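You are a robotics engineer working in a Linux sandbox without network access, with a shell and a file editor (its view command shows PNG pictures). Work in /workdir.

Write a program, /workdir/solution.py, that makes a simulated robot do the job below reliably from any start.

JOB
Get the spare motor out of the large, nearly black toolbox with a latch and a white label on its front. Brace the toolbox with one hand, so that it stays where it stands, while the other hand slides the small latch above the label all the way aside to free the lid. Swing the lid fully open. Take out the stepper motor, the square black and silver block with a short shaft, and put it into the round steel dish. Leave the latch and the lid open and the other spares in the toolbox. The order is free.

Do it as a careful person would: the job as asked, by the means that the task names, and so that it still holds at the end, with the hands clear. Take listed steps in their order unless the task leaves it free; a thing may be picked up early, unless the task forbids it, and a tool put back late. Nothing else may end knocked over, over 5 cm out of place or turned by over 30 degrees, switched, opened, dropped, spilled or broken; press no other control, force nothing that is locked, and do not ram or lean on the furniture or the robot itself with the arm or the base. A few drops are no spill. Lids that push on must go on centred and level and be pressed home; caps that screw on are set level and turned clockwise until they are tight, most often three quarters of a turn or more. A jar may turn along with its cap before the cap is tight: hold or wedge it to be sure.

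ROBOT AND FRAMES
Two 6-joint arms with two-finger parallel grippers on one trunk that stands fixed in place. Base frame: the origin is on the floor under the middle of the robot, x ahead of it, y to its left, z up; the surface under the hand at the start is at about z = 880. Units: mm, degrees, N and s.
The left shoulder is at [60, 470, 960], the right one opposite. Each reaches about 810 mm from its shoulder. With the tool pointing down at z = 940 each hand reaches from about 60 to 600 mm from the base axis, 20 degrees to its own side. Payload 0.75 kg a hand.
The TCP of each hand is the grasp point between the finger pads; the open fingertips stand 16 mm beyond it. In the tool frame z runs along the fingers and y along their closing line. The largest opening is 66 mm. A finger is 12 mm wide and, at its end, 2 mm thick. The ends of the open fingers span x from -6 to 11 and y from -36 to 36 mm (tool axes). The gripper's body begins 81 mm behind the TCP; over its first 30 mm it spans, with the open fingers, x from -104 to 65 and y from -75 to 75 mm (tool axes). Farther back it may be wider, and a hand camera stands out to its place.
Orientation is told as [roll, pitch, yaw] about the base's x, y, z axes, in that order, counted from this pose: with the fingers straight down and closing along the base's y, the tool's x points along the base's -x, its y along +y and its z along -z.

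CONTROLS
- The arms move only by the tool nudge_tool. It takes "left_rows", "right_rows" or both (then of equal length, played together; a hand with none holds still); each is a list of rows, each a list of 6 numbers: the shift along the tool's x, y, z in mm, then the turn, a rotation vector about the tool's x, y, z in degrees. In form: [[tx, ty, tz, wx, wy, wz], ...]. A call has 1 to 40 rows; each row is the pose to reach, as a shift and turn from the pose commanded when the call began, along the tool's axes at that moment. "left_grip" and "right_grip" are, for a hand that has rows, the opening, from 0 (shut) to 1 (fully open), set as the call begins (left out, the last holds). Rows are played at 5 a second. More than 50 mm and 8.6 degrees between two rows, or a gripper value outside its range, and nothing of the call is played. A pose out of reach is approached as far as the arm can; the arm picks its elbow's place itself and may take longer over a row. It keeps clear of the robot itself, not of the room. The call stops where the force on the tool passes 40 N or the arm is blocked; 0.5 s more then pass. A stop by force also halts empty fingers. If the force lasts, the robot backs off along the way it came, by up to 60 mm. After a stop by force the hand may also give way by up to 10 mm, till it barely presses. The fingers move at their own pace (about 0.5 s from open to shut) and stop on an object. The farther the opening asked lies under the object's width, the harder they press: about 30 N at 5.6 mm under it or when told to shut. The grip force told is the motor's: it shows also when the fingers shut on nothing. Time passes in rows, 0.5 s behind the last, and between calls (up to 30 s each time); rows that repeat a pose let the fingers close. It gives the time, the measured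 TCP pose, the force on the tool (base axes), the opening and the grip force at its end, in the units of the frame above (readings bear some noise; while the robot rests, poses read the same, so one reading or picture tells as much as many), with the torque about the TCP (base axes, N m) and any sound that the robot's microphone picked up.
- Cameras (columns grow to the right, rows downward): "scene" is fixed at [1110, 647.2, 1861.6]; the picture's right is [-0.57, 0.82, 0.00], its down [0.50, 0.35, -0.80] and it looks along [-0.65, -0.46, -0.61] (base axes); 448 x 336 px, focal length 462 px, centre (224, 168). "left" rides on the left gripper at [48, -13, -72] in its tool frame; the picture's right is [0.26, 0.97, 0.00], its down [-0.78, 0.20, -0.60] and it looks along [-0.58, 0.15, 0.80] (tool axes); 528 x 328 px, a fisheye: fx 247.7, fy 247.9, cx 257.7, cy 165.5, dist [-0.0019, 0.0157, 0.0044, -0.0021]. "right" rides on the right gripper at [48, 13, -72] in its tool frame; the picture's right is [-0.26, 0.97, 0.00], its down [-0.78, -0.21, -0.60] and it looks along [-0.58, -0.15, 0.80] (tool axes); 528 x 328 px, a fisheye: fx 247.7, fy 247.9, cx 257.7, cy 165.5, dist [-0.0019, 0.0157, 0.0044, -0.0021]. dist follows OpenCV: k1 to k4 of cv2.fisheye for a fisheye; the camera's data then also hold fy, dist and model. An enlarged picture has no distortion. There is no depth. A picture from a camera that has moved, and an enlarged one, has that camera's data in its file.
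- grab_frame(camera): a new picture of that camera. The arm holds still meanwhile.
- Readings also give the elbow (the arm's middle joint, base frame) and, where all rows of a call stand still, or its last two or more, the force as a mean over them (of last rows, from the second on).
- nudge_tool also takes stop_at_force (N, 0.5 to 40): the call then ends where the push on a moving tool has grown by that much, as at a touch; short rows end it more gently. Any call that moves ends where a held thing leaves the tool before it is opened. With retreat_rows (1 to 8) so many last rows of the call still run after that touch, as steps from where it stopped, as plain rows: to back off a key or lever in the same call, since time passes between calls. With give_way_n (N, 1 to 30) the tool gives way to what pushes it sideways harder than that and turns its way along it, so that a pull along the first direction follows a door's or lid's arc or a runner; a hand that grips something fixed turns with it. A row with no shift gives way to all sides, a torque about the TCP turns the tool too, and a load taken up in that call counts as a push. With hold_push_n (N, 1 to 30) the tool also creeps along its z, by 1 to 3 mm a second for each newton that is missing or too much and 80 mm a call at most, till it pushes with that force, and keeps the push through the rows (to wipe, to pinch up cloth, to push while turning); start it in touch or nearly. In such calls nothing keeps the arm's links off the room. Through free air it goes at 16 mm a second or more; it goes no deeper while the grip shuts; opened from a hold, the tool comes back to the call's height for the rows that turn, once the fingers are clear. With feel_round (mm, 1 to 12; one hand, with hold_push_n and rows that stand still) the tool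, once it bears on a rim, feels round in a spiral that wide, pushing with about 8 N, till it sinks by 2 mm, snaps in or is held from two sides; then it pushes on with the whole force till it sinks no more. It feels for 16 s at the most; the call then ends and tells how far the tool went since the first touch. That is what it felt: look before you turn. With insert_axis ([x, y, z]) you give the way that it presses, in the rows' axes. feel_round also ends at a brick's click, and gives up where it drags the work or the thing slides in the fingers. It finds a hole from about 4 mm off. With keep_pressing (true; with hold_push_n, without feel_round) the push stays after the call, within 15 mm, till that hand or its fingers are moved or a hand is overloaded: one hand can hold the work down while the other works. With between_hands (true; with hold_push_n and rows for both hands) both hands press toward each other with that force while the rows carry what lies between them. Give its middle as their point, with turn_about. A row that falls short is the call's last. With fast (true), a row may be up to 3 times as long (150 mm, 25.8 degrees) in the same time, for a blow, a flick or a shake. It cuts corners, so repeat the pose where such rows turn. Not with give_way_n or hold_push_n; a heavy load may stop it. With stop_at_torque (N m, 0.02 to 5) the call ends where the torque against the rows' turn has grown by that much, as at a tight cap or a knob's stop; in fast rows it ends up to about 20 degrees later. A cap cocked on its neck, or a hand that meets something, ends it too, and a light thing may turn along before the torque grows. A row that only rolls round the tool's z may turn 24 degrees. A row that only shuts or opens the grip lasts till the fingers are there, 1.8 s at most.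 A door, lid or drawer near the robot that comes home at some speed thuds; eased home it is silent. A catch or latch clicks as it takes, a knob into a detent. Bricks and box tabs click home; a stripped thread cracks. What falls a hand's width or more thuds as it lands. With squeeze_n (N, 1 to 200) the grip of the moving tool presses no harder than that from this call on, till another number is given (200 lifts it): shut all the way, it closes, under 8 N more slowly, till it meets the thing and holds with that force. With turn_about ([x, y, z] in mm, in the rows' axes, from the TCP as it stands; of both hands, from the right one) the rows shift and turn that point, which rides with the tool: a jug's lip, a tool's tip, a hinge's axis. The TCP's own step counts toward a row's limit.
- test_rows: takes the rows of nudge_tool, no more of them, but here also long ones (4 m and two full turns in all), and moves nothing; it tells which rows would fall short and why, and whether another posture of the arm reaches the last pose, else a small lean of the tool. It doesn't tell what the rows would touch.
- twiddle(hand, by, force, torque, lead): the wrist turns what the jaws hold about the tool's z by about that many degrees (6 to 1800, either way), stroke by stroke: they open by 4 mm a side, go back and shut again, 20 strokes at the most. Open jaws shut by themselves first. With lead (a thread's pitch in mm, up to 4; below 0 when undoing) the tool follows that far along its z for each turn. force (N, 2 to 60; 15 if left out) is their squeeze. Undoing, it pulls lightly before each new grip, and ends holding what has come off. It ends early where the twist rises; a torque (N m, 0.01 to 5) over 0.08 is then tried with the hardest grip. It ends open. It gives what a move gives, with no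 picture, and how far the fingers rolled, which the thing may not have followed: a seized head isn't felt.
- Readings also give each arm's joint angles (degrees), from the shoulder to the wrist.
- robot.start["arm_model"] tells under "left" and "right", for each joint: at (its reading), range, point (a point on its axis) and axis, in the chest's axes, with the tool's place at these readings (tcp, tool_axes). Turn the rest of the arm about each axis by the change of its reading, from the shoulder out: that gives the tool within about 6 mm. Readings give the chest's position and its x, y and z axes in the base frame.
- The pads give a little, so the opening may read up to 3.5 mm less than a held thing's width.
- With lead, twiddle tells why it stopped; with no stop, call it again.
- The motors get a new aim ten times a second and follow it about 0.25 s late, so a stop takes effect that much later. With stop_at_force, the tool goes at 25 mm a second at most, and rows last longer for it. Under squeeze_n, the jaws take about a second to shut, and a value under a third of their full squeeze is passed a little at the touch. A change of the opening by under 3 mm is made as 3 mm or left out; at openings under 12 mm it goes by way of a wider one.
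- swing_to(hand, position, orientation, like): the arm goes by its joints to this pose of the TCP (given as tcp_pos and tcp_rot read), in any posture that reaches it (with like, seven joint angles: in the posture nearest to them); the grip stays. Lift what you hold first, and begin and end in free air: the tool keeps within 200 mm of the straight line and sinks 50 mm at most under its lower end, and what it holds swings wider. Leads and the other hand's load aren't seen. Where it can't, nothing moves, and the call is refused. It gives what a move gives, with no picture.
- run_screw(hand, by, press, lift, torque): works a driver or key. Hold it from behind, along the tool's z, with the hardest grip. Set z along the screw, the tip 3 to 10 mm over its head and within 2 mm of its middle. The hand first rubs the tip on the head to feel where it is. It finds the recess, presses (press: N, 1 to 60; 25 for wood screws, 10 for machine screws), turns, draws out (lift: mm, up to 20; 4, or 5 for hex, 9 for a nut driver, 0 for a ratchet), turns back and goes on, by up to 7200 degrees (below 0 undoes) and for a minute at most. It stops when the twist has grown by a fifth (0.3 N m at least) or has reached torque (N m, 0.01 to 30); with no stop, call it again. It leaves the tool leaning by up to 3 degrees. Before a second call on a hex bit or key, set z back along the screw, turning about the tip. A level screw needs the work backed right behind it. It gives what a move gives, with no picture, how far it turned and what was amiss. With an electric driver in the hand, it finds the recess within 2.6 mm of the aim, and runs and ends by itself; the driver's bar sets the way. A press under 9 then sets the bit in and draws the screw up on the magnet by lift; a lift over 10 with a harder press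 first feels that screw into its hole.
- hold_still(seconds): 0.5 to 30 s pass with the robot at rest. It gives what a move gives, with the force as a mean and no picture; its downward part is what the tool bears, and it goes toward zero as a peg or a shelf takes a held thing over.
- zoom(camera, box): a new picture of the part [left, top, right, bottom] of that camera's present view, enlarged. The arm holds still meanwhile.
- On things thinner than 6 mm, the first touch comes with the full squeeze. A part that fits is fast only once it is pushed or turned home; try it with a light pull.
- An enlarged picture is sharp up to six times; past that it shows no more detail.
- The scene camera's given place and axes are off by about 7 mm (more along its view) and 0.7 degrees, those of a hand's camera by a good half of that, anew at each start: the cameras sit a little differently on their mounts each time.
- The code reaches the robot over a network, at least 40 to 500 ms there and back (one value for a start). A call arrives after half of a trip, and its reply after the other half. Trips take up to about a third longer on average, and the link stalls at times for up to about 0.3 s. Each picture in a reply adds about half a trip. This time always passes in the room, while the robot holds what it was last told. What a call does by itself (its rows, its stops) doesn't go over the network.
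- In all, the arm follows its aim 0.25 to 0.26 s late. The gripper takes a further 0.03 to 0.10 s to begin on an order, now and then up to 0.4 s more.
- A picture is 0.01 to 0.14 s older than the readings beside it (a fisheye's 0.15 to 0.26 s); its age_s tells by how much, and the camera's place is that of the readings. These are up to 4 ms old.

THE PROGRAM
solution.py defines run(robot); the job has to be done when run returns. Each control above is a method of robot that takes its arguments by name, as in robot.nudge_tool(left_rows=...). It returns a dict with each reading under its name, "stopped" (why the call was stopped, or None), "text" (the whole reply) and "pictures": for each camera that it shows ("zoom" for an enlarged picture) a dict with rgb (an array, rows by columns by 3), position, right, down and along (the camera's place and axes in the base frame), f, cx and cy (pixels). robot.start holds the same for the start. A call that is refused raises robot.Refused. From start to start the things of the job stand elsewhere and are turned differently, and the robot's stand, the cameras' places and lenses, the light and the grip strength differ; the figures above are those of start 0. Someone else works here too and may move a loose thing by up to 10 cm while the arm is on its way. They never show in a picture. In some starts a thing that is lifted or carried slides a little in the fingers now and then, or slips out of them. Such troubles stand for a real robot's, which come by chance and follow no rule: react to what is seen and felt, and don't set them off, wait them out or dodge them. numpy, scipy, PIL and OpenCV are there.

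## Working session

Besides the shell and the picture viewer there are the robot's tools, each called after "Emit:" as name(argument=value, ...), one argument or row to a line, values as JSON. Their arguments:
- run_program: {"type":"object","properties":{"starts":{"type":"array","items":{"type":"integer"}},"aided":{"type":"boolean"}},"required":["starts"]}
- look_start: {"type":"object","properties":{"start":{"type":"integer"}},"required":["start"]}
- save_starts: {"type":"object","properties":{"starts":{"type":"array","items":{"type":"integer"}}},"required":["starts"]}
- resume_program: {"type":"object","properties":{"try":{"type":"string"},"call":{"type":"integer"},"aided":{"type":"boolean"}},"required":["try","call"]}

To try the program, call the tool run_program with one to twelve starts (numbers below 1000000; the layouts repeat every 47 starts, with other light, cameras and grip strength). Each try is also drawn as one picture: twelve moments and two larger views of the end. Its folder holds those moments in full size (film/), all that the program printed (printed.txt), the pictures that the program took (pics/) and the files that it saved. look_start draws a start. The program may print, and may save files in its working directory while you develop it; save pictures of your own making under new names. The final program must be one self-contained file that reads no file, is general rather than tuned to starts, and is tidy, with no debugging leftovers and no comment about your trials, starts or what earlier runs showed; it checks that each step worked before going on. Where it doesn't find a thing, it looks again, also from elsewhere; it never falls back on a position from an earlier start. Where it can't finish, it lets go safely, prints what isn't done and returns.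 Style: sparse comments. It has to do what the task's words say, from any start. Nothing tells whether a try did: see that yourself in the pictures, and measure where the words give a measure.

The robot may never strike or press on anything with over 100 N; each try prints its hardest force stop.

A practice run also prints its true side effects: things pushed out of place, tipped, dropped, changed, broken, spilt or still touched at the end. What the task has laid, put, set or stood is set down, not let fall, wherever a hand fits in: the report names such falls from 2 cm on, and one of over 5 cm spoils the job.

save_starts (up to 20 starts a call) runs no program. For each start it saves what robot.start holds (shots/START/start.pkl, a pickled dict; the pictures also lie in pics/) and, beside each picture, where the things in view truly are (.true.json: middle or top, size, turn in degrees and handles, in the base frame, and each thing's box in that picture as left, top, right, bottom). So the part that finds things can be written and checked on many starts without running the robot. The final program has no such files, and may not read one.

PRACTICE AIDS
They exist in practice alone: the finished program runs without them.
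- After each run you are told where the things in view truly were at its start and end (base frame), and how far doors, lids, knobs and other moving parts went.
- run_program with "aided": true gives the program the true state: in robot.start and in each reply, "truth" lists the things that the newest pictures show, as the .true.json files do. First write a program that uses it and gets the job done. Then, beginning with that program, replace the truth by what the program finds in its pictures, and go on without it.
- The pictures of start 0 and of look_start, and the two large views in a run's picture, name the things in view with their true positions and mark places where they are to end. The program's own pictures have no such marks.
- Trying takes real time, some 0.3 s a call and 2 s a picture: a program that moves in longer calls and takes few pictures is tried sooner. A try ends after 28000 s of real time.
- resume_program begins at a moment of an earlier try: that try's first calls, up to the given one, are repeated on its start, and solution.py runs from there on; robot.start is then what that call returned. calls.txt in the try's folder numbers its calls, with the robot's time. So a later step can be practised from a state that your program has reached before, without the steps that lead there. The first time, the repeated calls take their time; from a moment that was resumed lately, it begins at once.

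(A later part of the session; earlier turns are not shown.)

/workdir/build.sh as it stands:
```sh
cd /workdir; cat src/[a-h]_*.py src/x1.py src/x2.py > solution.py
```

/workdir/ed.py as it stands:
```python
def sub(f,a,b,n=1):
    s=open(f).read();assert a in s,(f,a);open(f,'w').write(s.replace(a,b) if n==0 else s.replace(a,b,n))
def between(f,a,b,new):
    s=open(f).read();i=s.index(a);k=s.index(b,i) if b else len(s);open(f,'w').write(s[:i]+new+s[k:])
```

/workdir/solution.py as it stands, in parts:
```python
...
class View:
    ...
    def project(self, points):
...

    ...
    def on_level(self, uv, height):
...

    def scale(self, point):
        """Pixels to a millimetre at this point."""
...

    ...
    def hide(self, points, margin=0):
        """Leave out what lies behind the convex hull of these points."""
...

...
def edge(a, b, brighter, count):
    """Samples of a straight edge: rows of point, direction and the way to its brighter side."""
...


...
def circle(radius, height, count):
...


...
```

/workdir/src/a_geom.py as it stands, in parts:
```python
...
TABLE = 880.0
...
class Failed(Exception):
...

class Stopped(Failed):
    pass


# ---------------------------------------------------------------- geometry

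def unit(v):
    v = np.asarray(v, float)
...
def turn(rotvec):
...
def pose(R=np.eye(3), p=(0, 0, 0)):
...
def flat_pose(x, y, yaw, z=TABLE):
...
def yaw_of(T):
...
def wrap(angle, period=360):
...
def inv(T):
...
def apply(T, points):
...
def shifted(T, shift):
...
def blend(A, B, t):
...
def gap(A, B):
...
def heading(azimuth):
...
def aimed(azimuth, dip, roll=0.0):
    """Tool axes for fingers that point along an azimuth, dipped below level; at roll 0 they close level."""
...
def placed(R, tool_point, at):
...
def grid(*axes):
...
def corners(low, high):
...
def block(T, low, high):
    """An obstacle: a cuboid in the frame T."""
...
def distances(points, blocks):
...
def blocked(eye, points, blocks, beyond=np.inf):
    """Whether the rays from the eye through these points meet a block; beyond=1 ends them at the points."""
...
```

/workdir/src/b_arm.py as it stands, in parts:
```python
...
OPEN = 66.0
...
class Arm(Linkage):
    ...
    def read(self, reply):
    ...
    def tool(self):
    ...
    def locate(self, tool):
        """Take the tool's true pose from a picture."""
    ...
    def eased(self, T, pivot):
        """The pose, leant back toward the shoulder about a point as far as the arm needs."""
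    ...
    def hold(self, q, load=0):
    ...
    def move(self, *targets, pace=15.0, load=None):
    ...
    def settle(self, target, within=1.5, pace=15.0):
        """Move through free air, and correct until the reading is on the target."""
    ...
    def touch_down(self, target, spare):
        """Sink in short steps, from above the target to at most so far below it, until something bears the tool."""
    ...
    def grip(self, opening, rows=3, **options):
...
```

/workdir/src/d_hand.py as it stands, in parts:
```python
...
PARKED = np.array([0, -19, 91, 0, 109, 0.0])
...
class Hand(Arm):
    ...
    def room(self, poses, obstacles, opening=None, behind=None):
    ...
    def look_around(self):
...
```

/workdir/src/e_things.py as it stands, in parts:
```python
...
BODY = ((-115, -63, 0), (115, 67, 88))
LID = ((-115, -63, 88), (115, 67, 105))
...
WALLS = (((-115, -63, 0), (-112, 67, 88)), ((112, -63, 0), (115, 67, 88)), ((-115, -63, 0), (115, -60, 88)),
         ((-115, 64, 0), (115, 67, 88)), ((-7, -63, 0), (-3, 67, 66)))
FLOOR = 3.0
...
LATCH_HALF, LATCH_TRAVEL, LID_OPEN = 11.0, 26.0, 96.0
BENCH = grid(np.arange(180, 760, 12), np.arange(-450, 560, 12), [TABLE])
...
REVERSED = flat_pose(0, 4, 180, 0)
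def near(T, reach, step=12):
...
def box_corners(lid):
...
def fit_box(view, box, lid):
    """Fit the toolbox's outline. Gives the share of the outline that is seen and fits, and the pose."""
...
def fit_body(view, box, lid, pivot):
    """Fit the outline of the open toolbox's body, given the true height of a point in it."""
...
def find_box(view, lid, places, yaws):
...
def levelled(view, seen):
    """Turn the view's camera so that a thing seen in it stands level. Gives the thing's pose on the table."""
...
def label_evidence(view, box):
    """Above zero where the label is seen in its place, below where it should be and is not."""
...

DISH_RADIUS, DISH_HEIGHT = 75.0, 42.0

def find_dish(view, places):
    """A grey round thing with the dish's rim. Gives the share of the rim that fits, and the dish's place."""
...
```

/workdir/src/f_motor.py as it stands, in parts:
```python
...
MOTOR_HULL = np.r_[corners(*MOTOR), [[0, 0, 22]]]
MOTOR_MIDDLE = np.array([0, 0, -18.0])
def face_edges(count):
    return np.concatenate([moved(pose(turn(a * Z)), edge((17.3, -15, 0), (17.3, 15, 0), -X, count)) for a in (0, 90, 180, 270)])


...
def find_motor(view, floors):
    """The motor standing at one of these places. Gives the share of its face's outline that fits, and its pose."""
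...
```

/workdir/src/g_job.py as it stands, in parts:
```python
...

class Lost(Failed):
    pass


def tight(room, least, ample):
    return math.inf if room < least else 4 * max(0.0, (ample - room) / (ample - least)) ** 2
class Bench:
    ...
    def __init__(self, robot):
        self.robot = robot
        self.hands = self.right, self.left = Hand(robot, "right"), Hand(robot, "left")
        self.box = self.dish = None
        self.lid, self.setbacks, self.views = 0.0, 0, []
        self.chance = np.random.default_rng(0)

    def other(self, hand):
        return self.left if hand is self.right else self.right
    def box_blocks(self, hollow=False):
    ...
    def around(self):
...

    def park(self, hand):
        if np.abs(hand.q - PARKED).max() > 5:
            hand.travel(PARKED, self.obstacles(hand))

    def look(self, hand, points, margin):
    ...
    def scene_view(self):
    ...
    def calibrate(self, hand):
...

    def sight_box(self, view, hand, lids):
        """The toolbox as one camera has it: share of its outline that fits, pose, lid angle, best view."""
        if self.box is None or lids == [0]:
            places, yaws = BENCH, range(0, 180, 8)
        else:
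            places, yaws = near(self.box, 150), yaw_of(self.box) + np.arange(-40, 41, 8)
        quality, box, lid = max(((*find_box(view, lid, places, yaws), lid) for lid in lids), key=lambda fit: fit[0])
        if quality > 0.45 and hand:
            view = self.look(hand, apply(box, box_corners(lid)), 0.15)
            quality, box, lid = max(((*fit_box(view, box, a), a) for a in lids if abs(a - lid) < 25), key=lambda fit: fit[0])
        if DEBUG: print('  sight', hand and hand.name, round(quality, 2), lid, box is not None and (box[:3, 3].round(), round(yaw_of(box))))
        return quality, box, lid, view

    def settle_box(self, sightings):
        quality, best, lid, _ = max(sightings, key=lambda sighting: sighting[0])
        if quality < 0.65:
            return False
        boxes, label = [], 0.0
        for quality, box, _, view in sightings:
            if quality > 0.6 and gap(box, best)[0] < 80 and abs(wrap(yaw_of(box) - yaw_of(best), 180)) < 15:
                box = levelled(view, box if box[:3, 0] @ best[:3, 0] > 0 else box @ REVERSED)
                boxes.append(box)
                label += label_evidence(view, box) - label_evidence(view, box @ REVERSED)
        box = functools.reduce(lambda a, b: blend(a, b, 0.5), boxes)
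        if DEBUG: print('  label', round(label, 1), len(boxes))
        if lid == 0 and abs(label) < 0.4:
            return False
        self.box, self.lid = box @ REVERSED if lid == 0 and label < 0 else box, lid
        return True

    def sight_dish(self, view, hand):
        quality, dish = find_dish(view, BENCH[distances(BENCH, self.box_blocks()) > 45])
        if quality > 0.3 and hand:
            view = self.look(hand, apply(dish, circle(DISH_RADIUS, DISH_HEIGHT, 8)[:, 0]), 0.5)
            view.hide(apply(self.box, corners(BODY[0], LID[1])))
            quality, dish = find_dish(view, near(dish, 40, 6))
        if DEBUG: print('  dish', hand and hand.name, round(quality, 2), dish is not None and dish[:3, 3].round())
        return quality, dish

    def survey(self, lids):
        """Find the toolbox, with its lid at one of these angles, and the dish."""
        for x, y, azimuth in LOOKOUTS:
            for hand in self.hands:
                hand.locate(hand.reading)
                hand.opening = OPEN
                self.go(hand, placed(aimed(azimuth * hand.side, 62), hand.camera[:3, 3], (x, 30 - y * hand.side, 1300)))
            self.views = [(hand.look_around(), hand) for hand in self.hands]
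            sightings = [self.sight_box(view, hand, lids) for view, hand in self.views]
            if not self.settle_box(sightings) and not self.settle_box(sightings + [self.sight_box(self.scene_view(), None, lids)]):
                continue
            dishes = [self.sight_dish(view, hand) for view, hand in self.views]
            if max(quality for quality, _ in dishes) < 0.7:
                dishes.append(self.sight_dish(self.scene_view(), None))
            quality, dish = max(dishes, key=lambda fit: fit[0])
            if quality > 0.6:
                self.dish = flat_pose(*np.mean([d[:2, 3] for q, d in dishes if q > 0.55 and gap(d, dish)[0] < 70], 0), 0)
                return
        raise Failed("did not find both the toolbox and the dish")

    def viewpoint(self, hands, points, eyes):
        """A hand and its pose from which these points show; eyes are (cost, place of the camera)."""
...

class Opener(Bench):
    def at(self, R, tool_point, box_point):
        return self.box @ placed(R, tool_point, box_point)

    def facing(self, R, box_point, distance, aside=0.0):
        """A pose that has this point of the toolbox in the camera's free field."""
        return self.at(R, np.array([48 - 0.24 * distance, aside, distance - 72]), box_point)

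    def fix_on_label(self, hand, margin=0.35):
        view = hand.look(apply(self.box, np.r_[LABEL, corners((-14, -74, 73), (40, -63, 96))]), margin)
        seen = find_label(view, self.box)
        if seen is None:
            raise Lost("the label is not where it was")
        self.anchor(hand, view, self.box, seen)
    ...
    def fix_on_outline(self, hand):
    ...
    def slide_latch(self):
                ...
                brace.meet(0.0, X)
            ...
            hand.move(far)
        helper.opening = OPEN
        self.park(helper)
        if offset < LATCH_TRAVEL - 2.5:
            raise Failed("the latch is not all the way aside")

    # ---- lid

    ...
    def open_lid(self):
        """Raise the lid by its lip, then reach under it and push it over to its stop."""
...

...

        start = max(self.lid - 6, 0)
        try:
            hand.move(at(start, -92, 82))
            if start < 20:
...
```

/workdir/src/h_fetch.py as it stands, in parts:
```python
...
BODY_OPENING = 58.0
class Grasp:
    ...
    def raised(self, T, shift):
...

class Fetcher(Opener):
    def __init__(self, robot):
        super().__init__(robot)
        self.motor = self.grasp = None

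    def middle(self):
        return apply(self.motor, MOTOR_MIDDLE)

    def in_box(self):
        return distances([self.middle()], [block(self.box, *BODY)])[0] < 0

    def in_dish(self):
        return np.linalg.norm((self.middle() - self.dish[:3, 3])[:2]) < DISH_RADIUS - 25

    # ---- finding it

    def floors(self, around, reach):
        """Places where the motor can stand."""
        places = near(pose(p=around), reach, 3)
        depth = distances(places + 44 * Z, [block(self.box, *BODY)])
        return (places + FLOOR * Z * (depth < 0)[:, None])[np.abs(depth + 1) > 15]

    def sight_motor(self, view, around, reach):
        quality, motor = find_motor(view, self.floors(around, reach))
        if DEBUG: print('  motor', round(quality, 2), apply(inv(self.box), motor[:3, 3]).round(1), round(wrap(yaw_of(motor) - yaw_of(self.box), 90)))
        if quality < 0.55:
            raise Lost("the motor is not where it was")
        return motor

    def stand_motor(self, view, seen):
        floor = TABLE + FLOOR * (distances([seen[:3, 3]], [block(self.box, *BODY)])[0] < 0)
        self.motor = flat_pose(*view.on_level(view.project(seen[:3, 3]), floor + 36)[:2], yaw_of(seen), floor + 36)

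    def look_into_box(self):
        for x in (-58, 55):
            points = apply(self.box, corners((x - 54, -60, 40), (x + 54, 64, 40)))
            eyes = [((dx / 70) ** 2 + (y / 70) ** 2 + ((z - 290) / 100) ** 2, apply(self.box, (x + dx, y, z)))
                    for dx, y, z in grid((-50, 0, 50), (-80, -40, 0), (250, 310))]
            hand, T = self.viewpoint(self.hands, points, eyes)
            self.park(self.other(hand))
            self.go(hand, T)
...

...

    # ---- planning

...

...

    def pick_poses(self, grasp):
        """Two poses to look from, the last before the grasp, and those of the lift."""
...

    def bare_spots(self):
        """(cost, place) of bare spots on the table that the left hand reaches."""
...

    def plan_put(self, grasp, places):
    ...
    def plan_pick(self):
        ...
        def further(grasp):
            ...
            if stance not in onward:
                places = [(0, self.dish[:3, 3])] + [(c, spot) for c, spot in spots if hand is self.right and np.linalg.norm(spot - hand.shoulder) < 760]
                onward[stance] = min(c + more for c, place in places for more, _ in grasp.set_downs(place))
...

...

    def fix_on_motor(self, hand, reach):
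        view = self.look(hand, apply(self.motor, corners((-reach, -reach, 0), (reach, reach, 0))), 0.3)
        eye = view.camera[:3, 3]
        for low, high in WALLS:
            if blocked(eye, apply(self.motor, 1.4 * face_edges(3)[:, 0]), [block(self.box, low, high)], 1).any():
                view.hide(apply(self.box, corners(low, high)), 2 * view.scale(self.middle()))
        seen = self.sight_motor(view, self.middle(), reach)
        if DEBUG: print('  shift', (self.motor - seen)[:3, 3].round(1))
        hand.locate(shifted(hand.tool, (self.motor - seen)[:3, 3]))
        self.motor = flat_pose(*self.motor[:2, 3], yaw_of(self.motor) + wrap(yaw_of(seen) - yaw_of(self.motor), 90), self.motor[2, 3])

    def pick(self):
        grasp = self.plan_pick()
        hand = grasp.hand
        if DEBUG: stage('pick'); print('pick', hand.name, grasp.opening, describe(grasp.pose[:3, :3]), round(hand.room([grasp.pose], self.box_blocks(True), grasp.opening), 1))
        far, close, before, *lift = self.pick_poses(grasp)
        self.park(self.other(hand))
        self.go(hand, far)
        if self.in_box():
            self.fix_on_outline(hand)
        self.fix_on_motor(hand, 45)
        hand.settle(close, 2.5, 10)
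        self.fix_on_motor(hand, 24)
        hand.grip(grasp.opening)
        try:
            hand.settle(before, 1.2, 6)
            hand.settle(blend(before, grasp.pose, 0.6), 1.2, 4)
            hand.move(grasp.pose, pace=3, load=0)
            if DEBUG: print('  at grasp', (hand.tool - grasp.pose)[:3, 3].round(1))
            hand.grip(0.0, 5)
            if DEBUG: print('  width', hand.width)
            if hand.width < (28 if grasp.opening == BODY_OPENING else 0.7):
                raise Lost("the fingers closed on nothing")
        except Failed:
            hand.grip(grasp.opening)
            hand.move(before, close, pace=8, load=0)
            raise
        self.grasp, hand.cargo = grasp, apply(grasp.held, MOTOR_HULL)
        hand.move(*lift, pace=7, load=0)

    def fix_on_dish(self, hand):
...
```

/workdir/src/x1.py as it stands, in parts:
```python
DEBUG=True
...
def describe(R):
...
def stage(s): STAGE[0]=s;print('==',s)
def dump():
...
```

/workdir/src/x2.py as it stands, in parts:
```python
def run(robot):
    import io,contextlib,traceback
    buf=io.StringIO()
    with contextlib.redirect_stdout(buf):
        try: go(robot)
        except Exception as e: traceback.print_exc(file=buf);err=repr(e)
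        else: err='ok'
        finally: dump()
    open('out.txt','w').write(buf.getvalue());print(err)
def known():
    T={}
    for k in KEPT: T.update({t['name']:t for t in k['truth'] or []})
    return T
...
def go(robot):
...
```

```bash
cd /workdir && rm -rf src_bak2 && cp -r src src_bak2 && cat > e1.py <<'EOF'
exec(open('ed.py').read())
g='src/g_job.py';h='src/h_fetch.py';e='src/e_things.py';f='src/f_motor.py';d='src/d_hand.py';b='src/b_arm.py';a='src/a_geom.py'
sub(e,'DISH_RADIUS, DISH_HEIGHT = 75.0, 42.0','DISH_RADIUS, DISH_HEIGHT, DISH_FLOOR = 75.0, 42.0, 11.0')
sub(f,'edge((17.3, -15, 0), (17.3, 15, 0), -X, count)','edge((17.7, -15, 0), (17.7, 15, 0), -X, count)')
sub(g,'''class Lost(Failed):
    pass


''','')
sub(a,'''class Stopped(Failed):
    pass
''','''class Stopped(Failed):
    pass


class Lost(Failed):
    pass
''')
between(g,'    def sight_box(self','    def sight_dish(','''    def sight_box(self, view, hand, lids):
        """The toolbox as one camera has it: the view, and for each lid angle the share of the outline that fits and the pose."""
        if self.box is None or lids == [0]:
            places, yaws = BENCH, range(0, 180, 8)
        else:
            places, yaws = near(self.box, 150), yaw_of(self.box) + np.arange(-40, 41, 8)
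        fits = {lid: find_box(view, lid, places, yaws) for lid in lids}
        quality, box = max(fits.values(), key=lambda fit: fit[0])
        if quality > 0.45 and hand:
            view = self.look(hand, apply(box, box_corners(max(lids))), 0.15)
            fits = {lid: max(fit_box(view, box, lid), find_box(view, lid, near(box, 36), yaw_of(box) + np.arange(-8, 9, 8)),
                             key=lambda fit: fit[0]) for lid in lids}
        if DEBUG: print('  sight', hand and hand.name, {k: round(v[0], 2) for k, v in fits.items()}, box is not None and (box[:3, 3].round(), round(yaw_of(box))))
        return view, fits

    def settle_box(self, sightings, lids):
        lid = max(lids, key=lambda lid: sum(max(fits[lid][0], 0.4) ** 2 for _, fits in sightings) + 0.05 * (lid == self.lid))
        quality, best = max((fits[lid] for _, fits in sightings), key=lambda fit: fit[0])
        if quality < 0.62:
            return False
        boxes, label = [], 0.0
        for view, fits in sightings:
            quality, box = fits[lid]
            if quality > 0.58 and gap(box, best)[0] < 80 and abs(wrap(yaw_of(box) - yaw_of(best), 180)) < 15:
                box = levelled(view, box if box[:3, 0] @ best[:3, 0] > 0 else box @ REVERSED)
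                fits[lid] = quality, box
                boxes.append(box)
                label += label_evidence(view, box) - label_evidence(view, box @ REVERSED)
        box = functools.reduce(lambda a, b: blend(a, b, 0.5), boxes)
        if DEBUG: print('  label', round(label, 1), len(boxes), 'lid', lid)
        if lids == [0] and abs(label) < 0.4:
            return False
        self.box, self.lid = box @ REVERSED if lids == [0] and label < 0 else box, lid
        return True

''')
sub(g,'''            if not self.settle_box(sightings) and not self.settle_box(sightings + [self.sight_box(self.scene_view(), None, lids)]):
                continue
''','''            if not self.settle_box(sightings, lids):
                if not self.settle_box(sightings + [self.sight_box(self.scene_view(), None, lids)], lids):
                    continue
''')
sub(g,'''        if offset < LATCH_TRAVEL - 2.5:
            raise Failed("the latch is not all the way aside")
''','''        if offset < LATCH_TRAVEL - 2.5:
            raise Failed("the latch is not all the way aside")
        self.unlatched = True
''')
sub(g,'''class Opener(Bench):
''','''class Opener(Bench):
    def __init__(self, robot):
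        super().__init__(robot)
        self.unlatched = self.lid_touched = False

''')
sub(g,'''        start = max(self.lid - 6, 0)
        try:
''','''        start, self.lid_touched = max(self.lid - 6, 0), True
        try:
''')

# ---- fetch
between(h,'class Fetcher(Opener):','    # ---- planning','''class Fetcher(Opener):
    def __init__(self, robot):
        super().__init__(robot)
        self.motor = self.grasp = self.trace = None
        self.laid = False

    def middle(self):
        return apply(self.motor, MOTOR_MIDDLE)

    def in_box(self):
        return distances([self.middle()], [block(self.box, *BODY)])[0] < 0

    def in_dish(self):
        return np.linalg.norm((self.middle() - self.dish[:3, 3])[:2]) < DISH_RADIUS - 18

    # ---- finding it

    def floor(self, places):
        """The places, dropped onto the table or the floor of the toolbox or the dish."""
        places = np.array(places, float) * (1, 1, 0) + TABLE * Z
        boxed = distances(places + 44 * Z, [block(self.box, *BODY)]) < 0
        dished = np.linalg.norm(places - self.dish[:3, 3], axis=1) < DISH_RADIUS
        return places + (FLOOR * boxed + DISH_FLOOR * dished)[:, None] * Z

    def sight_motor(self, view, around, reach):
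        places = near(pose(p=around), reach, 3)
        places = places[np.abs(distances(places + 44 * Z, [block(self.box, *BODY)]) + 1) > 12]
        quality, motor = find_motor(view, self.floor(places))
        if DEBUG: print('  motor', round(quality, 2), apply(inv(self.box), motor[:3, 3]).round(1), round(wrap(yaw_of(motor) - yaw_of(self.box), 90)))
        if quality < 0.6:
            raise Lost("the motor is not where it was")
        return motor

    def stand_motor(self, view, seen):
        height = self.floor([seen[:3, 3]])[0, 2] + 36
        self.motor = flat_pose(*view.on_level(view.project(seen[:3, 3]), height)[:2], yaw_of(seen), height)

    def look_into_box(self, x):
        points = apply(self.box, corners((x - 54, -60, 40), (x + 54, 64, 40)))
        eyes = [((dx / 70) ** 2 + (y / 70) ** 2 + ((z - 290) / 100) ** 2, apply(self.box, (x + dx, y, z)))
                for dx, y, z in grid((-50, 0, 50), (-80, -40, 0), (250, 310))]
        hand, T = self.viewpoint(self.hands, points, eyes)
        self.park(self.other(hand))
        self.go(hand, T)
        self.fix_on_outline(hand)
        view = self.look(hand, points, 0.2)
        seen = self.sight_motor(view, apply(self.box, (x, 0, 0)), 85)
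        rise = (TABLE + FLOOR + 36 - seen[2, 3]) * Z
        view.camera, seen = shifted(view.camera, rise), shifted(seen, rise)
        quality, box = fit_body(view, self.box, self.lid, seen[:3, 3])
        if DEBUG: print('  body', round(quality, 2), apply(inv(box), seen[:3, 3]).round(1))
        seen = self.box @ inv(box) @ seen if quality > 0.7 else seen
        self.motor = flat_pose(*seen[:2, 3], yaw_of(seen), TABLE + FLOOR + 36)

    def look_at_table(self, around, reach):
        points = near(pose(p=around), reach / 2, reach / 2) + 20 * Z
        eyes = [((x * x + y * y) / 120 ** 2, np.r_[around[:2], TABLE] + (x, y, 290)) for x, y in grid((-120, -60, 0), (-120, -60, 0, 60, 120))]
        hand, T = self.viewpoint(self.hands, points, eyes)
        self.park(self.other(hand))
        self.go(hand, T)
        if np.linalg.norm((around - self.dish[:3, 3])[:2]) < DISH_RADIUS + 30:
            self.fix_on_dish(hand)
        view = self.look(hand, points, 0.6)
        self.stand_motor(view, self.sight_motor(view, around, reach))

    def seek(self):
        """Look for the motor where it was last, then in the toolbox and farther around."""
        if DEBUG: stage('seek')
        looks = [(self.look_into_box, x) for x in (-58, 55)]
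        if self.trace is not None:
            inside = distances([np.r_[self.trace[:2], TABLE + 44]], [block(self.box, *BODY)])[0] < 0
            looks.insert(2 * inside, (self.look_at_table, self.trace, 110))
            looks += [(self.look_at_table, self.trace + 130 * heading(a), 110) for a in range(0, 360, 72)]
        for look, *where in looks:
            try:
                return look(*where)
            except Stopped:
                raise
            except Failed:
                continue
        raise Lost("did not find the motor")

''')
sub(h,'places = [(0, self.dish[:3, 3])] + [(c, spot)','places = self.dish_spots() + [(c, spot)')
sub(h,'''    def bare_spots(self):''','''    def dish_spots(self):
        return [(0, self.dish[:3, 3] + DISH_FLOOR * Z)]

    def bare_spots(self):''')
between(h,'    def fix_on_motor(',None,'''    def fix_on_motor(self, hand, reach):
        view = self.look(hand, apply(self.motor, corners((-reach, -reach, 0), (reach, reach, 0))), 0.3)
        eye = view.camera[:3, 3]
        for low, high in WALLS:
            if blocked(eye, apply(self.motor, 1.4 * face_edges(3)[:, 0]), [block(self.box, low, high)], 1).any():
                view.hide(apply(self.box, corners(low, high)), 2 * view.scale(self.middle()))
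        seen = self.sight_motor(view, self.middle(), reach)
        twist = wrap(yaw_of(self.motor) - yaw_of(seen), 90)
        if DEBUG: print('  shift', (self.motor - seen)[:3, 3].round(1), round(twist, 1))
        if abs(twist) > 10:
            raise Lost("the motor is turned")
        hand.locate(placed(turn(twist * Z), seen[:3, 3], self.motor[:3, 3]) @ hand.tool)

    def pick(self):
        grasp = self.plan_pick()
        hand = grasp.hand
        if DEBUG: stage('pick'); print('pick', hand.name, grasp.opening, describe(grasp.pose[:3, :3]), round(hand.room([grasp.pose], self.box_blocks(True), grasp.opening), 1))
        far, close, before, *lift = self.pick_poses(grasp)
        self.park(self.other(hand))
        self.go(hand, far)
        if self.in_box():
            with contextlib.suppress(Lost):
                self.fix_on_outline(hand)
        self.fix_on_motor(hand, 45)
        hand.settle(close, 2.5, 10)
        self.fix_on_motor(hand, 24)
        hand.grip(grasp.opening)
        self.retreat = hand, [before, close]
        hand.settle(before, 1.2, 6)
        hand.settle(blend(before, grasp.pose, 0.6), 1.2, 4)
        hand.move(grasp.pose, pace=3, load=0)
        if DEBUG: print('  at grasp', (hand.tool - grasp.pose)[:3, 3].round(1))
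        self.grasp, self.laid = grasp, False
        hand.grip(0.0, 5)
        if DEBUG: print('  width', hand.width)
        self.check_hold()
        hand.cargo = apply(grasp.held, MOTOR_HULL)
        for k, T in enumerate(lift):
            self.retreat = hand, lift[k:]
            hand.move(T, pace=7, load=0)
        self.retreat = None

    def check_hold(self):
        hand = self.grasp.hand
        if hand.width < (25 if self.grasp.opening == BODY_OPENING else 1.0):
            raise Lost("the motor is not in the fingers")
        self.motor = hand.tool @ self.grasp.held
        self.trace = self.middle()

    def fix_on_dish(self, hand):
        view = self.look(hand, apply(self.dish, circle(DISH_RADIUS, DISH_HEIGHT, 8)[:, 0]), 0.45)
        view.hide(apply(self.box, corners(BODY[0], LID[1])))
        quality, seen = find_dish(view, near(self.dish, 130, 6))
        if DEBUG: print('  dish', round(quality, 2), seen is not None and (seen - self.dish)[:3, 3].round())
        if quality < 0.35:
            raise Lost("the dish is not where it was")
        self.dish = flat_pose(*seen[:2, 3], 0)

    def set_down(self, target):
        hand = self.grasp.hand
        self.retreat = hand, [self.grasp.raised(target, 75 * Z)]
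        hand.move(self.grasp.raised(target, 50 * Z), pace=8, load=0)
        self.check_hold()
        if not hand.touch_down(target, 25):
            raise Lost("nothing bears the motor")
        if DEBUG: print('  down', (hand.tool - target)[:3, 3].round(1), hand.width)
        self.check_hold()
        hand.hold(hand.q)
        self.laid = True
        back = shifted(hand.tool, -45 * hand.tool[:3, 2])
        self.retreat = hand, [back, hand.eased(shifted(back, 40 * Z), back[:3, 3])]
        self.let_go()
        self.withdraw()

    def let_go(self):
        hand, opening = self.grasp.hand, self.grasp.opening
        self.motor, self.grasp, hand.cargo = None, None, hand.cargo[:0]
        hand.grip(opening)

    def put(self):
        grasp, hand = self.grasp, self.grasp.hand
        if DEBUG: stage('put')
        self.check_hold()
        try:
            target = self.plan_put(grasp, self.dish_spots())
        except Failed:
            target = self.plan_put(grasp, self.bare_spots())
            self.go(hand, grasp.raised(target, 85 * Z), 25)
        else:
            self.go(hand, grasp.raised(target, 85 * Z), 25)
            self.check_hold()
            self.fix_on_dish(hand)
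            target = self.plan_put(grasp, self.dish_spots())
            hand.move(grasp.raised(target, 75 * Z), pace=10)
        if DEBUG: print('put', describe(target[:3, :3]), target[:3, 3].round())
        self.set_down(target)
        self.park(hand)
''')
sub(g,'''        self.chance = np.random.default_rng(0)
''','''        self.chance = np.random.default_rng(0)
        self.retreat = None
''')
sub(g,'''    def park(self, hand):
        if np.abs(hand.q - PARKED).max() > 5:
''','''    def withdraw(self):
        """Take a hand that is close to things out again, by the way noted for it."""
        if self.retreat:
            hand, poses = self.retreat
            self.retreat = None
            hand.move(*poses, pace=8, load=0)

    def park(self, hand):
        if not len(hand.cargo):
            hand.opening = OPEN
        if np.abs(hand.q - PARKED).max() > 5:
''')
sub(g,'''                hand.locate(hand.reading)
                hand.opening = OPEN
                self.go(hand, placed(aimed(azimuth * hand.side, 62), hand.camera[:3, 3], (x, 30 - y * hand.side, 1300)))
            self.views = [(hand.look_around(), hand) for hand in self.hands]
''','''                hand.locate(hand.reading)
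                self.go(hand, placed(aimed(azimuth * hand.side, 62), hand.camera[:3, 3], (x, 30 - y * hand.side, 1300)))
            self.views = [(hand.look_around(), hand) for hand in self.hands]
''')
sub(g,'''        helper.opening = OPEN
        self.park(helper)
''','''        self.park(helper)
''')
open('src/i_main.py','w').write('''

# ---------------------------------------------------------------- the job

LID_ANGLES = [LID_OPEN, 80, 62, 44, 22, 0]
SETBACKS, STEPS = 9, 45


class Job(Fetcher):
    def __init__(self, robot):
        super().__init__(robot)
        self.surveyed = False

    def undone(self):
        states = {"the latch is not aside": self.unlatched, "the lid is not fully open": self.lid == LID_OPEN,
                  "the motor is not in the dish": self.laid and self.motor is not None and self.in_dish()}
        return [text for text, done in states.items() if not done]

    def step(self):
        if not self.surveyed:
            if DEBUG: stage('survey')
            for hand in self.hands:
                self.calibrate(hand)
            self.survey(LID_ANGLES if self.lid_touched else [0])
            self.unlatched &= self.lid > 0 or not self.lid_touched
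            self.surveyed = True
            if DEBUG: check(self)
        elif not self.unlatched:
            self.slide_latch()
        elif self.lid < LID_OPEN:
            self.surveyed = False
            self.open_lid()
        elif self.grasp:
            self.put()
        elif self.motor is None:
            self.seek()
        else:
            self.pick()

    def recover(self):
        """Get clear of things, and forget what may have changed."""
        if self.grasp:
            hand = self.grasp.hand
            hand.hold(hand.q)
            try:
                self.check_hold()
            except Lost:
                self.trace = apply(hand.tool @ self.grasp.held, MOTOR_MIDDLE)
                self.let_go()
        self.withdraw()
        if not self.grasp:
            self.motor = None
        self.surveyed = False
        for hand in self.hands:
            self.park(hand)

    def work(self):
        troubles = (Failed, self.robot.Refused)
        for _ in range(STEPS):
            if not self.undone() or self.setbacks > SETBACKS:
                break
            try:
                self.step()
            except troubles as trouble:
                print("Setback:", trouble)
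                self.setbacks += 1
                for _ in range(3):
                    with contextlib.suppress(*troubles):
                        self.recover()
                        break
        if self.grasp:
            with contextlib.suppress(*troubles):
                target = self.plan_put(self.grasp, self.bare_spots())
                self.go(self.grasp.hand, self.grasp.raised(target, 85 * Z), 25)
                self.set_down(target)
        for hand in self.hands:
            with contextlib.suppress(*troubles):
                self.park(hand)
        print("Not done: " + "; ".join(self.undone()) if self.undone() else "Done: the toolbox is open and the motor is in the dish.")


def run(robot):
    Job(robot).work()
''')
open('src/x2.py','w').write('''def run(robot):
    import io,contextlib,traceback
    global JOB
    buf=io.StringIO()
    with contextlib.redirect_stdout(buf):
        try: JOB=Job(robot);JOB.work()
        except Exception as e: traceback.print_exc(file=buf);print(repr(e))
        finally: dump()
    s=buf.getvalue();open('out.txt','w').write(s);L=s.splitlines();print('|'.join([l[:60] for l in L[:-1] if l.startswith('Setback')]+L[-1:]))
def check(j):
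    print('SURVEY box',j.box[:2,3].round(),round(yaw_of(j.box)),'dish',j.dish[:2,3].round(),'lid',j.lid)
''')
open('build.sh','w').write('cd /workdir; cat src/[a-i]_*.py src/x1.py src/x2.py > solution.py\n')
EOF
python3 e1.py && sh build.sh && python3 -m pyflakes solution.py 2>/dev/null | head; python3 t10.py
```

```text
022_start12 inside 0.98 0.88 -0.8 [-83.7 -22.   39. ] [-83.1 -20.7  39. ] 6.2 [ 0.   0.  -0.2]
022_start42 inside 0.98 0.88 -2.6 [-82.7 -23.3  39. ] [-83.1 -23.1  39. ] 5.9 [-0.1 -0.   0.1]
022_start0 inside 0.98 0.9 -7.5 [-82.3 -21.5  39. ] [-81.4 -20.4  39. ] 6.0 [ 0.1  0.  -0.1]
015_start21 inside 0.98 0.74 -2.3 [-79.8 -16.4  39. ] [-83.7 -19.7  39. ] 5.3 [-0.  0.  3.]
015_start46 inside 0.98 0.62 7.4 [-82.1 -25.6  39. ] [-81.1 -29.8  39. ] 6.1 [-0.   0.   3.2]
022_start42 pick 0.94 0.75 -4.3 [-78.2 -21.7  39. ] [-83.4 -21.   39. ] 6.7 [-0.1 -0.  -0.9]
022_start12 pick 0.94 0.42 -1.0 [-85.1 -24.1  39. ] [-79.2 -24.1  39. ] 5.9 [0.  0.  0.4]
```

```bash
cd /workdir && cat > e2.py <<'EOF'
exec(open('ed.py').read())
h='src/h_fetch.py';m='src/i_main.py'
sub(h,'''        self.grasp, self.laid = grasp, False
''','''        self.grasp, self.laid, hand.cargo = grasp, False, apply(grasp.held, MOTOR_HULL)
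''')
sub(h,'''        hand.cargo = apply(grasp.held, MOTOR_HULL)
        for k''','''        for k''')
sub(m,'if not self.undone() or self.setbacks > SETBACKS:','if self.surveyed and not self.undone() or self.setbacks > SETBACKS:')
EOF
python3 e2.py && sh build.sh && python3 -c "exec(open('solution.py').read())"
```

```text
(no output)
```

Emit:
run_program(
  starts=[100,101,102,103,104,105,106,107],
)

```text
start 100: the program ran to its end; ended at 862 s after 405 calls; force stops 0; side effects: none; picture: runs/023_start100/film.png
truly, at the start (base frame, mm): spares case middle [505.0, -157.0, 924.0], turned -44.0 degrees; spares case latch middle [456.0, -208.0, 965.0], slid to 0.0 (shut 0.0, open 26.0); spares case lid middle [507.0, -155.0, 977.0], turned to -0.0 degrees (shut 0.0, open 96.0); steel parts dish middle [359.0, 109.0, 901.0], turned -84.0 degrees; glass wash jar middle [590.0, 520.0, 925.0], turned -90.0 degrees; frame corner middle [601.0, 283.0, 889.0], turned -90.0 degrees
truly, at the end (base frame, mm): spares case middle [528.0, -161.0, 924.0], turned -46.0 degrees; spares case latch middle [495.0, -229.0, 965.0], slid to 26.0 (shut 0.0, open 26.0); spares case lid middle [590.0, -101.0, 1034.0], turned to 96.0 degrees (shut 0.0, open 96.0); stepper motor middle [354.0, 79.0, 923.0], turned -118.0 degrees; steel parts dish middle [359.0, 109.0, 901.0], turned -84.0 degrees; glass wash jar middle [590.0, 520.0, 925.0], turned -90.0 degrees; frame corner middle [601.0, 283.0, 889.0], turned -90.0 degrees
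truly, parts that move: spares case latch slides from 0 (shut) to 26 (open) mm: 0 at the start, 0 to 26 on the way, 26 at the end; spares case lid turns from 0 (shut) to 96 (open) degrees: -0 at the start, -0 to 96 on the way, 96 at the end; frame corner screw turns from 0 (shut) to 1440 (open) degrees: -0 at the start, -0 to -0 on the way, -0 at the end; printer door turns from 0 (shut) to 100 (open) degrees: 57.1 at the start, 57.1 to 57.1 on the way, 57.1 at the end; printer menu dial turns from 0 (shut) to 240 (open) degrees: 0 at the start, 0 to 0 on the way, 0 at the end; printer start key slides from 0 (shut) to 2 (open) mm: -0 at the start, -0 to -0 on the way, -0 at the end; side camera turns from -40 (shut) to 40 (open) degrees: -0 at the start, -0 to -0 on the way, -0 at the end
Setback: a thing is no longer where it was|Done: the toolbox is open and the motor is in the dish.

start 101: the program ran to its end; ended at 223 s after 141 calls; force stops 0; side effects: none; picture: runs/023_start101/film.png
truly, at the start (base frame, mm): spares case middle [363.0, -60.0, 924.0], turned -131.0 degrees; spares case latch middle [309.0, -13.0, 965.0], slid to 0.0 (shut 0.0, open 26.0); spares case lid middle [365.0, -61.0, 977.0], turned to -0.0 degrees (shut 0.0, open 96.0); steel parts dish middle [319.0, 266.0, 901.0], turned -38.0 degrees; glass wash jar middle [540.0, 520.0, 925.0], turned -90.0 degrees; frame corner middle [551.0, 229.0, 889.0], turned -90.0 degrees; wire brush middle [540.0, 740.0, 900.0], turned -87.0 degrees
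truly, at the end (base frame, mm): spares case middle [368.0, -63.0, 924.0], turned -133.0 degrees; spares case latch middle [299.0, -34.0, 965.0], slid to 26.0 (shut 0.0, open 26.0); spares case lid middle [432.0, -121.0, 1034.0], turned to 96.0 degrees (shut 0.0, open 96.0); stepper motor middle [321.0, 259.0, 923.0], turned -173.0 degrees; steel parts dish middle [319.0, 266.0, 901.0], turned -38.0 degrees; glass wash jar middle [540.0, 520.0, 925.0], turned -90.0 degrees; frame corner screw middle [520.0, 251.0, 902.0], turned to -0.0 degrees (shut 0.0, open 1440.0); wire brush middle [540.0, 740.0, 900.0], turned -87.0 degrees; frame corner middle [551.0, 229.0, 889.0], turned -90.0 degrees
truly, parts that move: spares case latch slides from 0 (shut) to 26 (open) mm: 0 at the start, 0 to 26 on the way, 26 at the end; spares case lid turns from 0 (shut) to 96 (open) degrees: -0 at the start, -0 to 96 on the way, 96 at the end; frame corner screw turns from 0 (shut) to 1440 (open) degrees: -0 at the start, -0 to -0 on the way, -0 at the end; left belt tension knob turns from 0 (shut) to 180 (open) degrees: 180 at the start, 180 to 180 on the way, 180 at the end; side camera turns from -40 (shut) to 40 (open) degrees: -0 at the start, -0 to -0 on the way, -0 at the end
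Done: the toolbox is open and the motor is in the dish.

start 102: the program ran to its end; ended at 226 s after 129 calls; force stops 0; side effects: none; picture: runs/023_start102/film.png
truly, at the start (base frame, mm): spares case middle [461.0, -37.0, 924.0], turned -92.0 degrees; spares case latch middle [391.0, -35.0, 965.0], slid to 0.0 (shut 0.0, open 26.0); spares case lid middle [464.0, -37.0, 977.0], turned to -0.0 degrees (shut 0.0, open 96.0); steel parts dish middle [517.0, 283.0, 901.0], turned -165.0 degrees; glass wash jar middle [540.0, 470.0, 925.0], turned -90.0 degrees; wire brush middle [540.0, 690.0, 900.0], turned -87.0 degrees; empty spool middle [655.0, 535.0, 903.0], turned -82.0 degrees
truly, at the end (base frame, mm): spares case middle [463.0, -37.0, 924.0], turned -92.0 degrees; spares case latch middle [392.0, -61.0, 965.0], slid to 26.0 (shut 0.0, open 26.0); spares case lid middle [549.0, -39.0, 1034.0], turned to 96.0 degrees (shut 0.0, open 96.0); stepper motor middle [523.0, 283.0, 923.0], turned 6.0 degrees; steel parts dish middle [517.0, 283.0, 901.0], turned -165.0 degrees; glass wash jar middle [540.0, 470.0, 925.0], turned -90.0 degrees; wire brush middle [540.0, 690.0, 900.0], turned -87.0 degrees; empty spool middle [655.0, 535.0, 903.0], turned -82.0 degrees
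truly, parts that move: spares case latch slides from 0 (shut) to 26 (open) mm: 0 at the start, 0 to 26 on the way, 26 at the end; spares case lid turns from 0 (shut) to 96 (open) degrees: -0 at the start, -0 to 96 on the way, 96 at the end; frame corner screw turns from 0 (shut) to 1440 (open) degrees: 0 at the start, 0 to 0 on the way, 0 at the end; filament dryer dial turns from 0 (shut) to 180 (open) degrees: 0 at the start, 0 to 0 on the way, 0 at the end; filament dryer lid turns from 0 (shut) to 105 (open) degrees: -0 at the start, -0 to -0 on the way, -0 at the end
Done: the toolbox is open and the motor is in the dish.

start 103: the program ran to its end; ended at 255 s after 156 calls; force stops 0; side effects: none; picture: runs/023_start103/film.png
truly, at the start (base frame, mm): spares case middle [499.0, -89.0, 924.0], turned -91.0 degrees; spares case latch middle [428.0, -88.0, 965.0], slid to 0.0 (shut 0.0, open 26.0); spares case lid middle [502.0, -89.0, 977.0], turned to -0.0 degrees (shut 0.0, open 96.0); steel parts dish middle [466.0, 303.0, 901.0], turned -125.0 degrees; glass wash jar middle [590.0, 570.0, 925.0], turned -90.0 degrees; frame corner middle [654.0, 400.0, 889.0], turned -90.0 degrees
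truly, at the end (base frame, mm): spares case middle [500.0, -90.0, 924.0], turned -92.0 degrees; spares case latch middle [428.0, -114.0, 965.0], slid to 26.0 (shut 0.0, open 26.0); spares case lid middle [586.0, -92.0, 1034.0], turned to 96.0 degrees (shut 0.0, open 96.0); stepper motor middle [461.0, 308.0, 923.0], turned 159.0 degrees; steel parts dish middle [466.0, 303.0, 901.0], turned -125.0 degrees; glass wash jar middle [590.0, 570.0, 925.0], turned -90.0 degrees; frame corner screw middle [623.0, 422.0, 902.0], turned to 0.0 degrees (shut 0.0, open 1440.0); frame corner middle [654.0, 400.0, 889.0], turned -90.0 degrees
truly, parts that move: spares case latch slides from 0 (shut) to 26 (open) mm: 0 at the start, 0 to 26 on the way, 26 at the end; spares case lid turns from 0 (shut) to 96 (open) degrees: -0 at the start, -0 to 96 on the way, 96 at the end; frame corner screw turns from 0 (shut) to 1440 (open) degrees: 0 at the start, 0 to 0 on the way, 0 at the end; left belt tension knob turns from 0 (shut) to 180 (open) degrees: 180 at the start, 180 to 180 on the way, 180 at the end; side camera turns from -40 (shut) to 40 (open) degrees: -0 at the start, -0 to -0 on the way, -0 at the end; printer door turns from 0 (shut) to 100 (open) degrees: 57.1 at the start, 57.1 to 57.1 on the way, 57.1 at the end; printer menu dial turns from 0 (shut) to 240 (open) degrees: 0 at the start, 0 to 0 on the way, 0 at the end; filament dryer dial turns from 0 (shut) to 180 (open) degrees: 0 at the start, 0 to 0 on the way, 0 at the end
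Done: the toolbox is open and the motor is in the dish.

start 104: the program ran to its end; ended at 499 s after 302 calls; force stops 0; side effects: none; picture: runs/023_start104/film.png
truly, at the start (base frame, mm): spares case middle [499.0, -124.0, 924.0], turned -103.0 degrees; spares case lid middle [502.0, -125.0, 977.0], turned to -0.0 degrees (shut 0.0, open 96.0); steel parts dish middle [473.0, 413.0, 901.0], turned 67.0 degrees; glass wash jar middle [590.0, 570.0, 925.0], turned -90.0 degrees; frame corner middle [635.0, 400.0, 889.0], turned -90.0 degrees
truly, at the end (base frame, mm): spares case middle [499.0, -124.0, 924.0], turned -103.0 degrees; spares case latch middle [424.0, -134.0, 965.0], slid to 26.0 (shut 0.0, open 26.0); spares case lid middle [583.0, -143.0, 1034.0], turned to 95.8 degrees (shut 0.0, open 96.0); stepper motor middle [479.0, 406.0, 923.0], turned -71.0 degrees; steel parts dish middle [473.0, 413.0, 901.0], turned 67.0 degrees; glass wash jar middle [590.0, 570.0, 925.0], turned -90.0 degrees; frame corner screw middle [604.0, 422.0, 902.0], turned to 0.0 degrees (shut 0.0, open 1440.0); frame corner middle [635.0, 400.0, 889.0], turned -90.0 degrees
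truly, parts that move: spares case lid turns from 0 (shut) to 96 (open) degrees: -0 at the start, -0 to 95.8 on the way, 95.8 at the end; frame corner screw turns from 0 (shut) to 1440 (open) degrees: 0 at the start, 0 to 0 on the way, 0 at the end; spares case latch slides from 0 (shut) to 26 (open) mm: 0 at the start, 0 to 26 on the way, 26 at the end; left belt tension knob turns from 0 (shut) to 180 (open) degrees: 180 at the start, 180 to 180 on the way, 180 at the end; side camera turns from -40 (shut) to 40 (open) degrees: -0 at the start, -0 to -0 on the way, -0 at the end; printer door turns from 0 (shut) to 100 (open) degrees: 57.1 at the start, 57.1 to 57.1 on the way, 57.1 at the end; filament dryer dial turns from 0 (shut) to 180 (open) degrees: 0 at the start, 0 to 0 on the way, 0 at the end; filament dryer lid turns from 0 (shut) to 105 (open) degrees: -0 at the start, -0 to -0 on the way, -0 at the end
Setback: did not find both the toolbox and the dish|Setback: the bracing hand did not meet the lid|Setback: the toolbox is not where it was|Setback: the bracing hand did not meet the lid|Setback: the motor is not where it was|Done: the toolbox is open and the motor is in the dish.

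start 105: the program ran to its end; ended at 1275 s after 1211 calls; force stops 2, the hardest at 40 N; side effects: spares case was pushed out of place; picture: runs/023_start105/film.png
truly, at the start (base frame, mm): spares case middle [417.0, -170.0, 924.0], turned -65.0 degrees; spares case latch middle [352.0, -199.0, 965.0], slid to 0.0 (shut 0.0, open 26.0); spares case lid middle [419.0, -168.0, 977.0], turned to -0.0 degrees (shut 0.0, open 96.0); steel parts dish middle [441.0, 266.0, 901.0], turned -147.0 degrees; frame corner middle [601.0, 313.0, 889.0], turned -90.0 degrees; glass wash jar middle [590.0, 670.0, 925.0], turned -90.0 degrees
truly, at the end (base frame, mm): spares case middle [509.0, -237.0, 924.0], turned -18.0 degrees; spares case latch middle [488.0, -305.0, 965.0], slid to 1.0 (shut 0.0, open 26.0); spares case lid middle [509.0, -234.0, 977.0], turned to -0.0 degrees (shut 0.0, open 96.0); steel parts dish middle [441.0, 266.0, 901.0], turned -147.0 degrees; frame corner middle [601.0, 313.0, 889.0], turned -90.0 degrees; glass wash jar middle [590.0, 670.0, 925.0], turned -90.0 degrees
truly, parts that move: spares case latch slides from 0 (shut) to 26 (open) mm: 0 at the start, 0 to 1.7 on the way, 1 at the end; spares case lid turns from 0 (shut) to 96 (open) degrees: -0 at the start, -0 to -0 on the way, -0 at the end; frame corner screw turns from 0 (shut) to 1440 (open) degrees: -0 at the start, -0 to -0 on the way, -0 at the end; printer door turns from 0 (shut) to 100 (open) degrees: 57.1 at the start, 57.1 to 57.1 on the way, 57.1 at the end; bit case lid turns from 0 (shut) to 110 (open) degrees: -0 at the start, -0 to -0 on the way, -0 at the end; printer menu dial turns from 0 (shut) to 240 (open) degrees: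 0 at the start, 0 to 0 on the way, 0 at the end
Setback: a thing is no longer where it was|Setback: the latch is not all the way aside|Setback: the toolbox is not where it was|Setback: the toolbox is not where it was|Setback: a thing is no longer where it was|Setback: the toolbox is not where it was|Setback: a thing is no longer where it was|Setback: the latch is not all the way aside|Setback: the latch is not all the way aside|Setback: the latch is not all the way aside|Not done: the latch is not aside; the lid is not fully open; the motor is not in the dish

start 106: the program ran to its end; ended at 496 s after 228 calls; force stops 0; side effects: none; picture: runs/023_start106/film.png
truly, at the start (base frame, mm): spares case middle [351.0, -22.0, 924.0], turned -87.0 degrees; spares case lid middle [353.0, -22.0, 977.0], turned to -0.0 degrees (shut 0.0, open 96.0); steel parts dish middle [356.0, 328.0, 901.0], turned 97.0 degrees; frame corner middle [534.0, 300.0, 889.0], turned -90.0 degrees; glass wash jar middle [590.0, 470.0, 925.0], turned -90.0 degrees; wire brush middle [590.0, 690.0, 900.0], turned -87.0 degrees
truly, at the end (base frame, mm): spares case middle [351.0, -26.0, 924.0], turned -87.0 degrees; spares case latch middle [282.0, -56.0, 965.0], slid to 26.0 (shut 0.0, open 26.0); spares case lid middle [437.0, -21.0, 1034.0], turned to 96.0 degrees (shut 0.0, open 96.0); stepper motor middle [356.0, 331.0, 923.0], turned 5.0 degrees; steel parts dish middle [356.0, 328.0, 901.0], turned 97.0 degrees; frame corner screw middle [503.0, 322.0, 902.0], turned to 0.0 degrees (shut 0.0, open 1440.0); frame corner middle [534.0, 300.0, 889.0], turned -90.0 degrees; glass wash jar middle [590.0, 470.0, 925.0], turned -90.0 degrees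; wire brush middle [590.0, 690.0, 900.0], turned -87.0 degrees
truly, parts that move: spares case lid turns from 0 (shut) to 96 (open) degrees: -0 at the start, -0 to 96 on the way, 96 at the end; spares case latch slides from 0 (shut) to 26 (open) mm: 0 at the start, 0 to 26 on the way, 26 at the end; frame corner screw turns from 0 (shut) to 1440 (open) degrees: 0 at the start, 0 to 0 on the way, 0 at the end; filament dryer dial turns from 0 (shut) to 180 (open) degrees: 0 at the start, 0 to 0 on the way, 0 at the end
Setback: did not find the motor|Setback: did not find the motor|Setback: did not find the motor|Done: the toolbox is open and the motor is in the dish.

start 107: the program ran to its end; ended at 699 s after 489 calls; force stops 6, the hardest at 40 N; side effects: spares case tipped; spare fan tipped; spare idler was pushed out of place; spare idler was pushed out of place; spare idler was pushed out of place; spares case was pushed out of place; picture: runs/023_start107/film.png
truly, at the start (base frame, mm): spares case middle [445.0, -142.0, 924.0], turned -65.0 degrees; spares case latch middle [380.0, -171.0, 965.0], slid to 0.0 (shut 0.0, open 26.0); spares case lid middle [447.0, -140.0, 977.0], turned to -0.0 degrees (shut 0.0, open 96.0); steel parts dish middle [336.0, 173.0, 901.0], turned -147.0 degrees; glass wash jar middle [540.0, 520.0, 925.0], turned -90.0 degrees; frame corner screw middle [520.0, 229.0, 902.0], turned to 0.0 degrees (shut 0.0, open 1440.0); wire brush middle [540.0, 740.0, 900.0], turned -87.0 degrees; frame corner middle [551.0, 207.0, 889.0], turned -90.0 degrees
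truly, at the end (base frame, mm): spares case middle [359.0, 458.0, 951.0], turned -78.0 degrees; spares case lid middle [307.0, 447.0, 963.0], turned to 1.4 degrees (shut 0.0, open 96.0); steel parts dish middle [336.0, 173.0, 901.0], turned -147.0 degrees; glass wash jar middle [539.0, 524.0, 925.0], turned -94.0 degrees; frame corner screw middle [520.0, 229.0, 902.0], turned to 0.0 degrees (shut 0.0, open 1440.0); wire brush middle [540.0, 740.0, 900.0], turned -87.0 degrees; frame corner middle [551.0, 207.0, 889.0], turned -90.0 degrees; empty spool middle [655.0, 585.0, 903.0], turned -82.0 degrees
truly, parts that move: spares case latch slides from 0 (shut) to 26 (open) mm: 0 at the start, 0 to 26 on the way, 25.4 at the end; spares case lid turns from 0 (shut) to 96 (open) degrees: -0 at the start, -0 to 19.3 on the way, 1.4 at the end; frame corner screw turns from 0 (shut) to 1440 (open) degrees: 0 at the start, 0 to 0 on the way, 0 at the end; printer door turns from 0 (shut) to 100 (open) degrees: 57.1 at the start, 57.1 to 57.1 on the way, 57.1 at the end; printer menu dial turns from 0 (shut) to 240 (open) degrees: 0 at the start, 0 to 0 on the way, 0 at the end; printer stop key slides from 0 (shut) to 2 (open) mm: -0 at the start, -0 to -0 on the way, -0 at the end; side camera turns from -40 (shut) to 40 (open) degrees: -0 at the start, -0 to -0 on the way, -0 at the end; bit case lid turns from 0 (shut) to 110 (open) degrees: -0 at the start, -0 to -0 on the way, -0 at the end
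Setback: a thing is no longer where it was|Setback: a thing is no longer where it was|Setback: the latch is not all the way aside|Setback: stopped in row 6 (left hand): the force on the tool|Setback: stopped in row 6 (left hand): the force on the tool|Setback: found no way to the latch|Setback: found no way to the latch|Setback: found no way to the latch|Setback: found no way to the latch|Setback: found no way to the latch|Not done: the latch is not aside; the lid is not fully open; the motor is not in the dish
```

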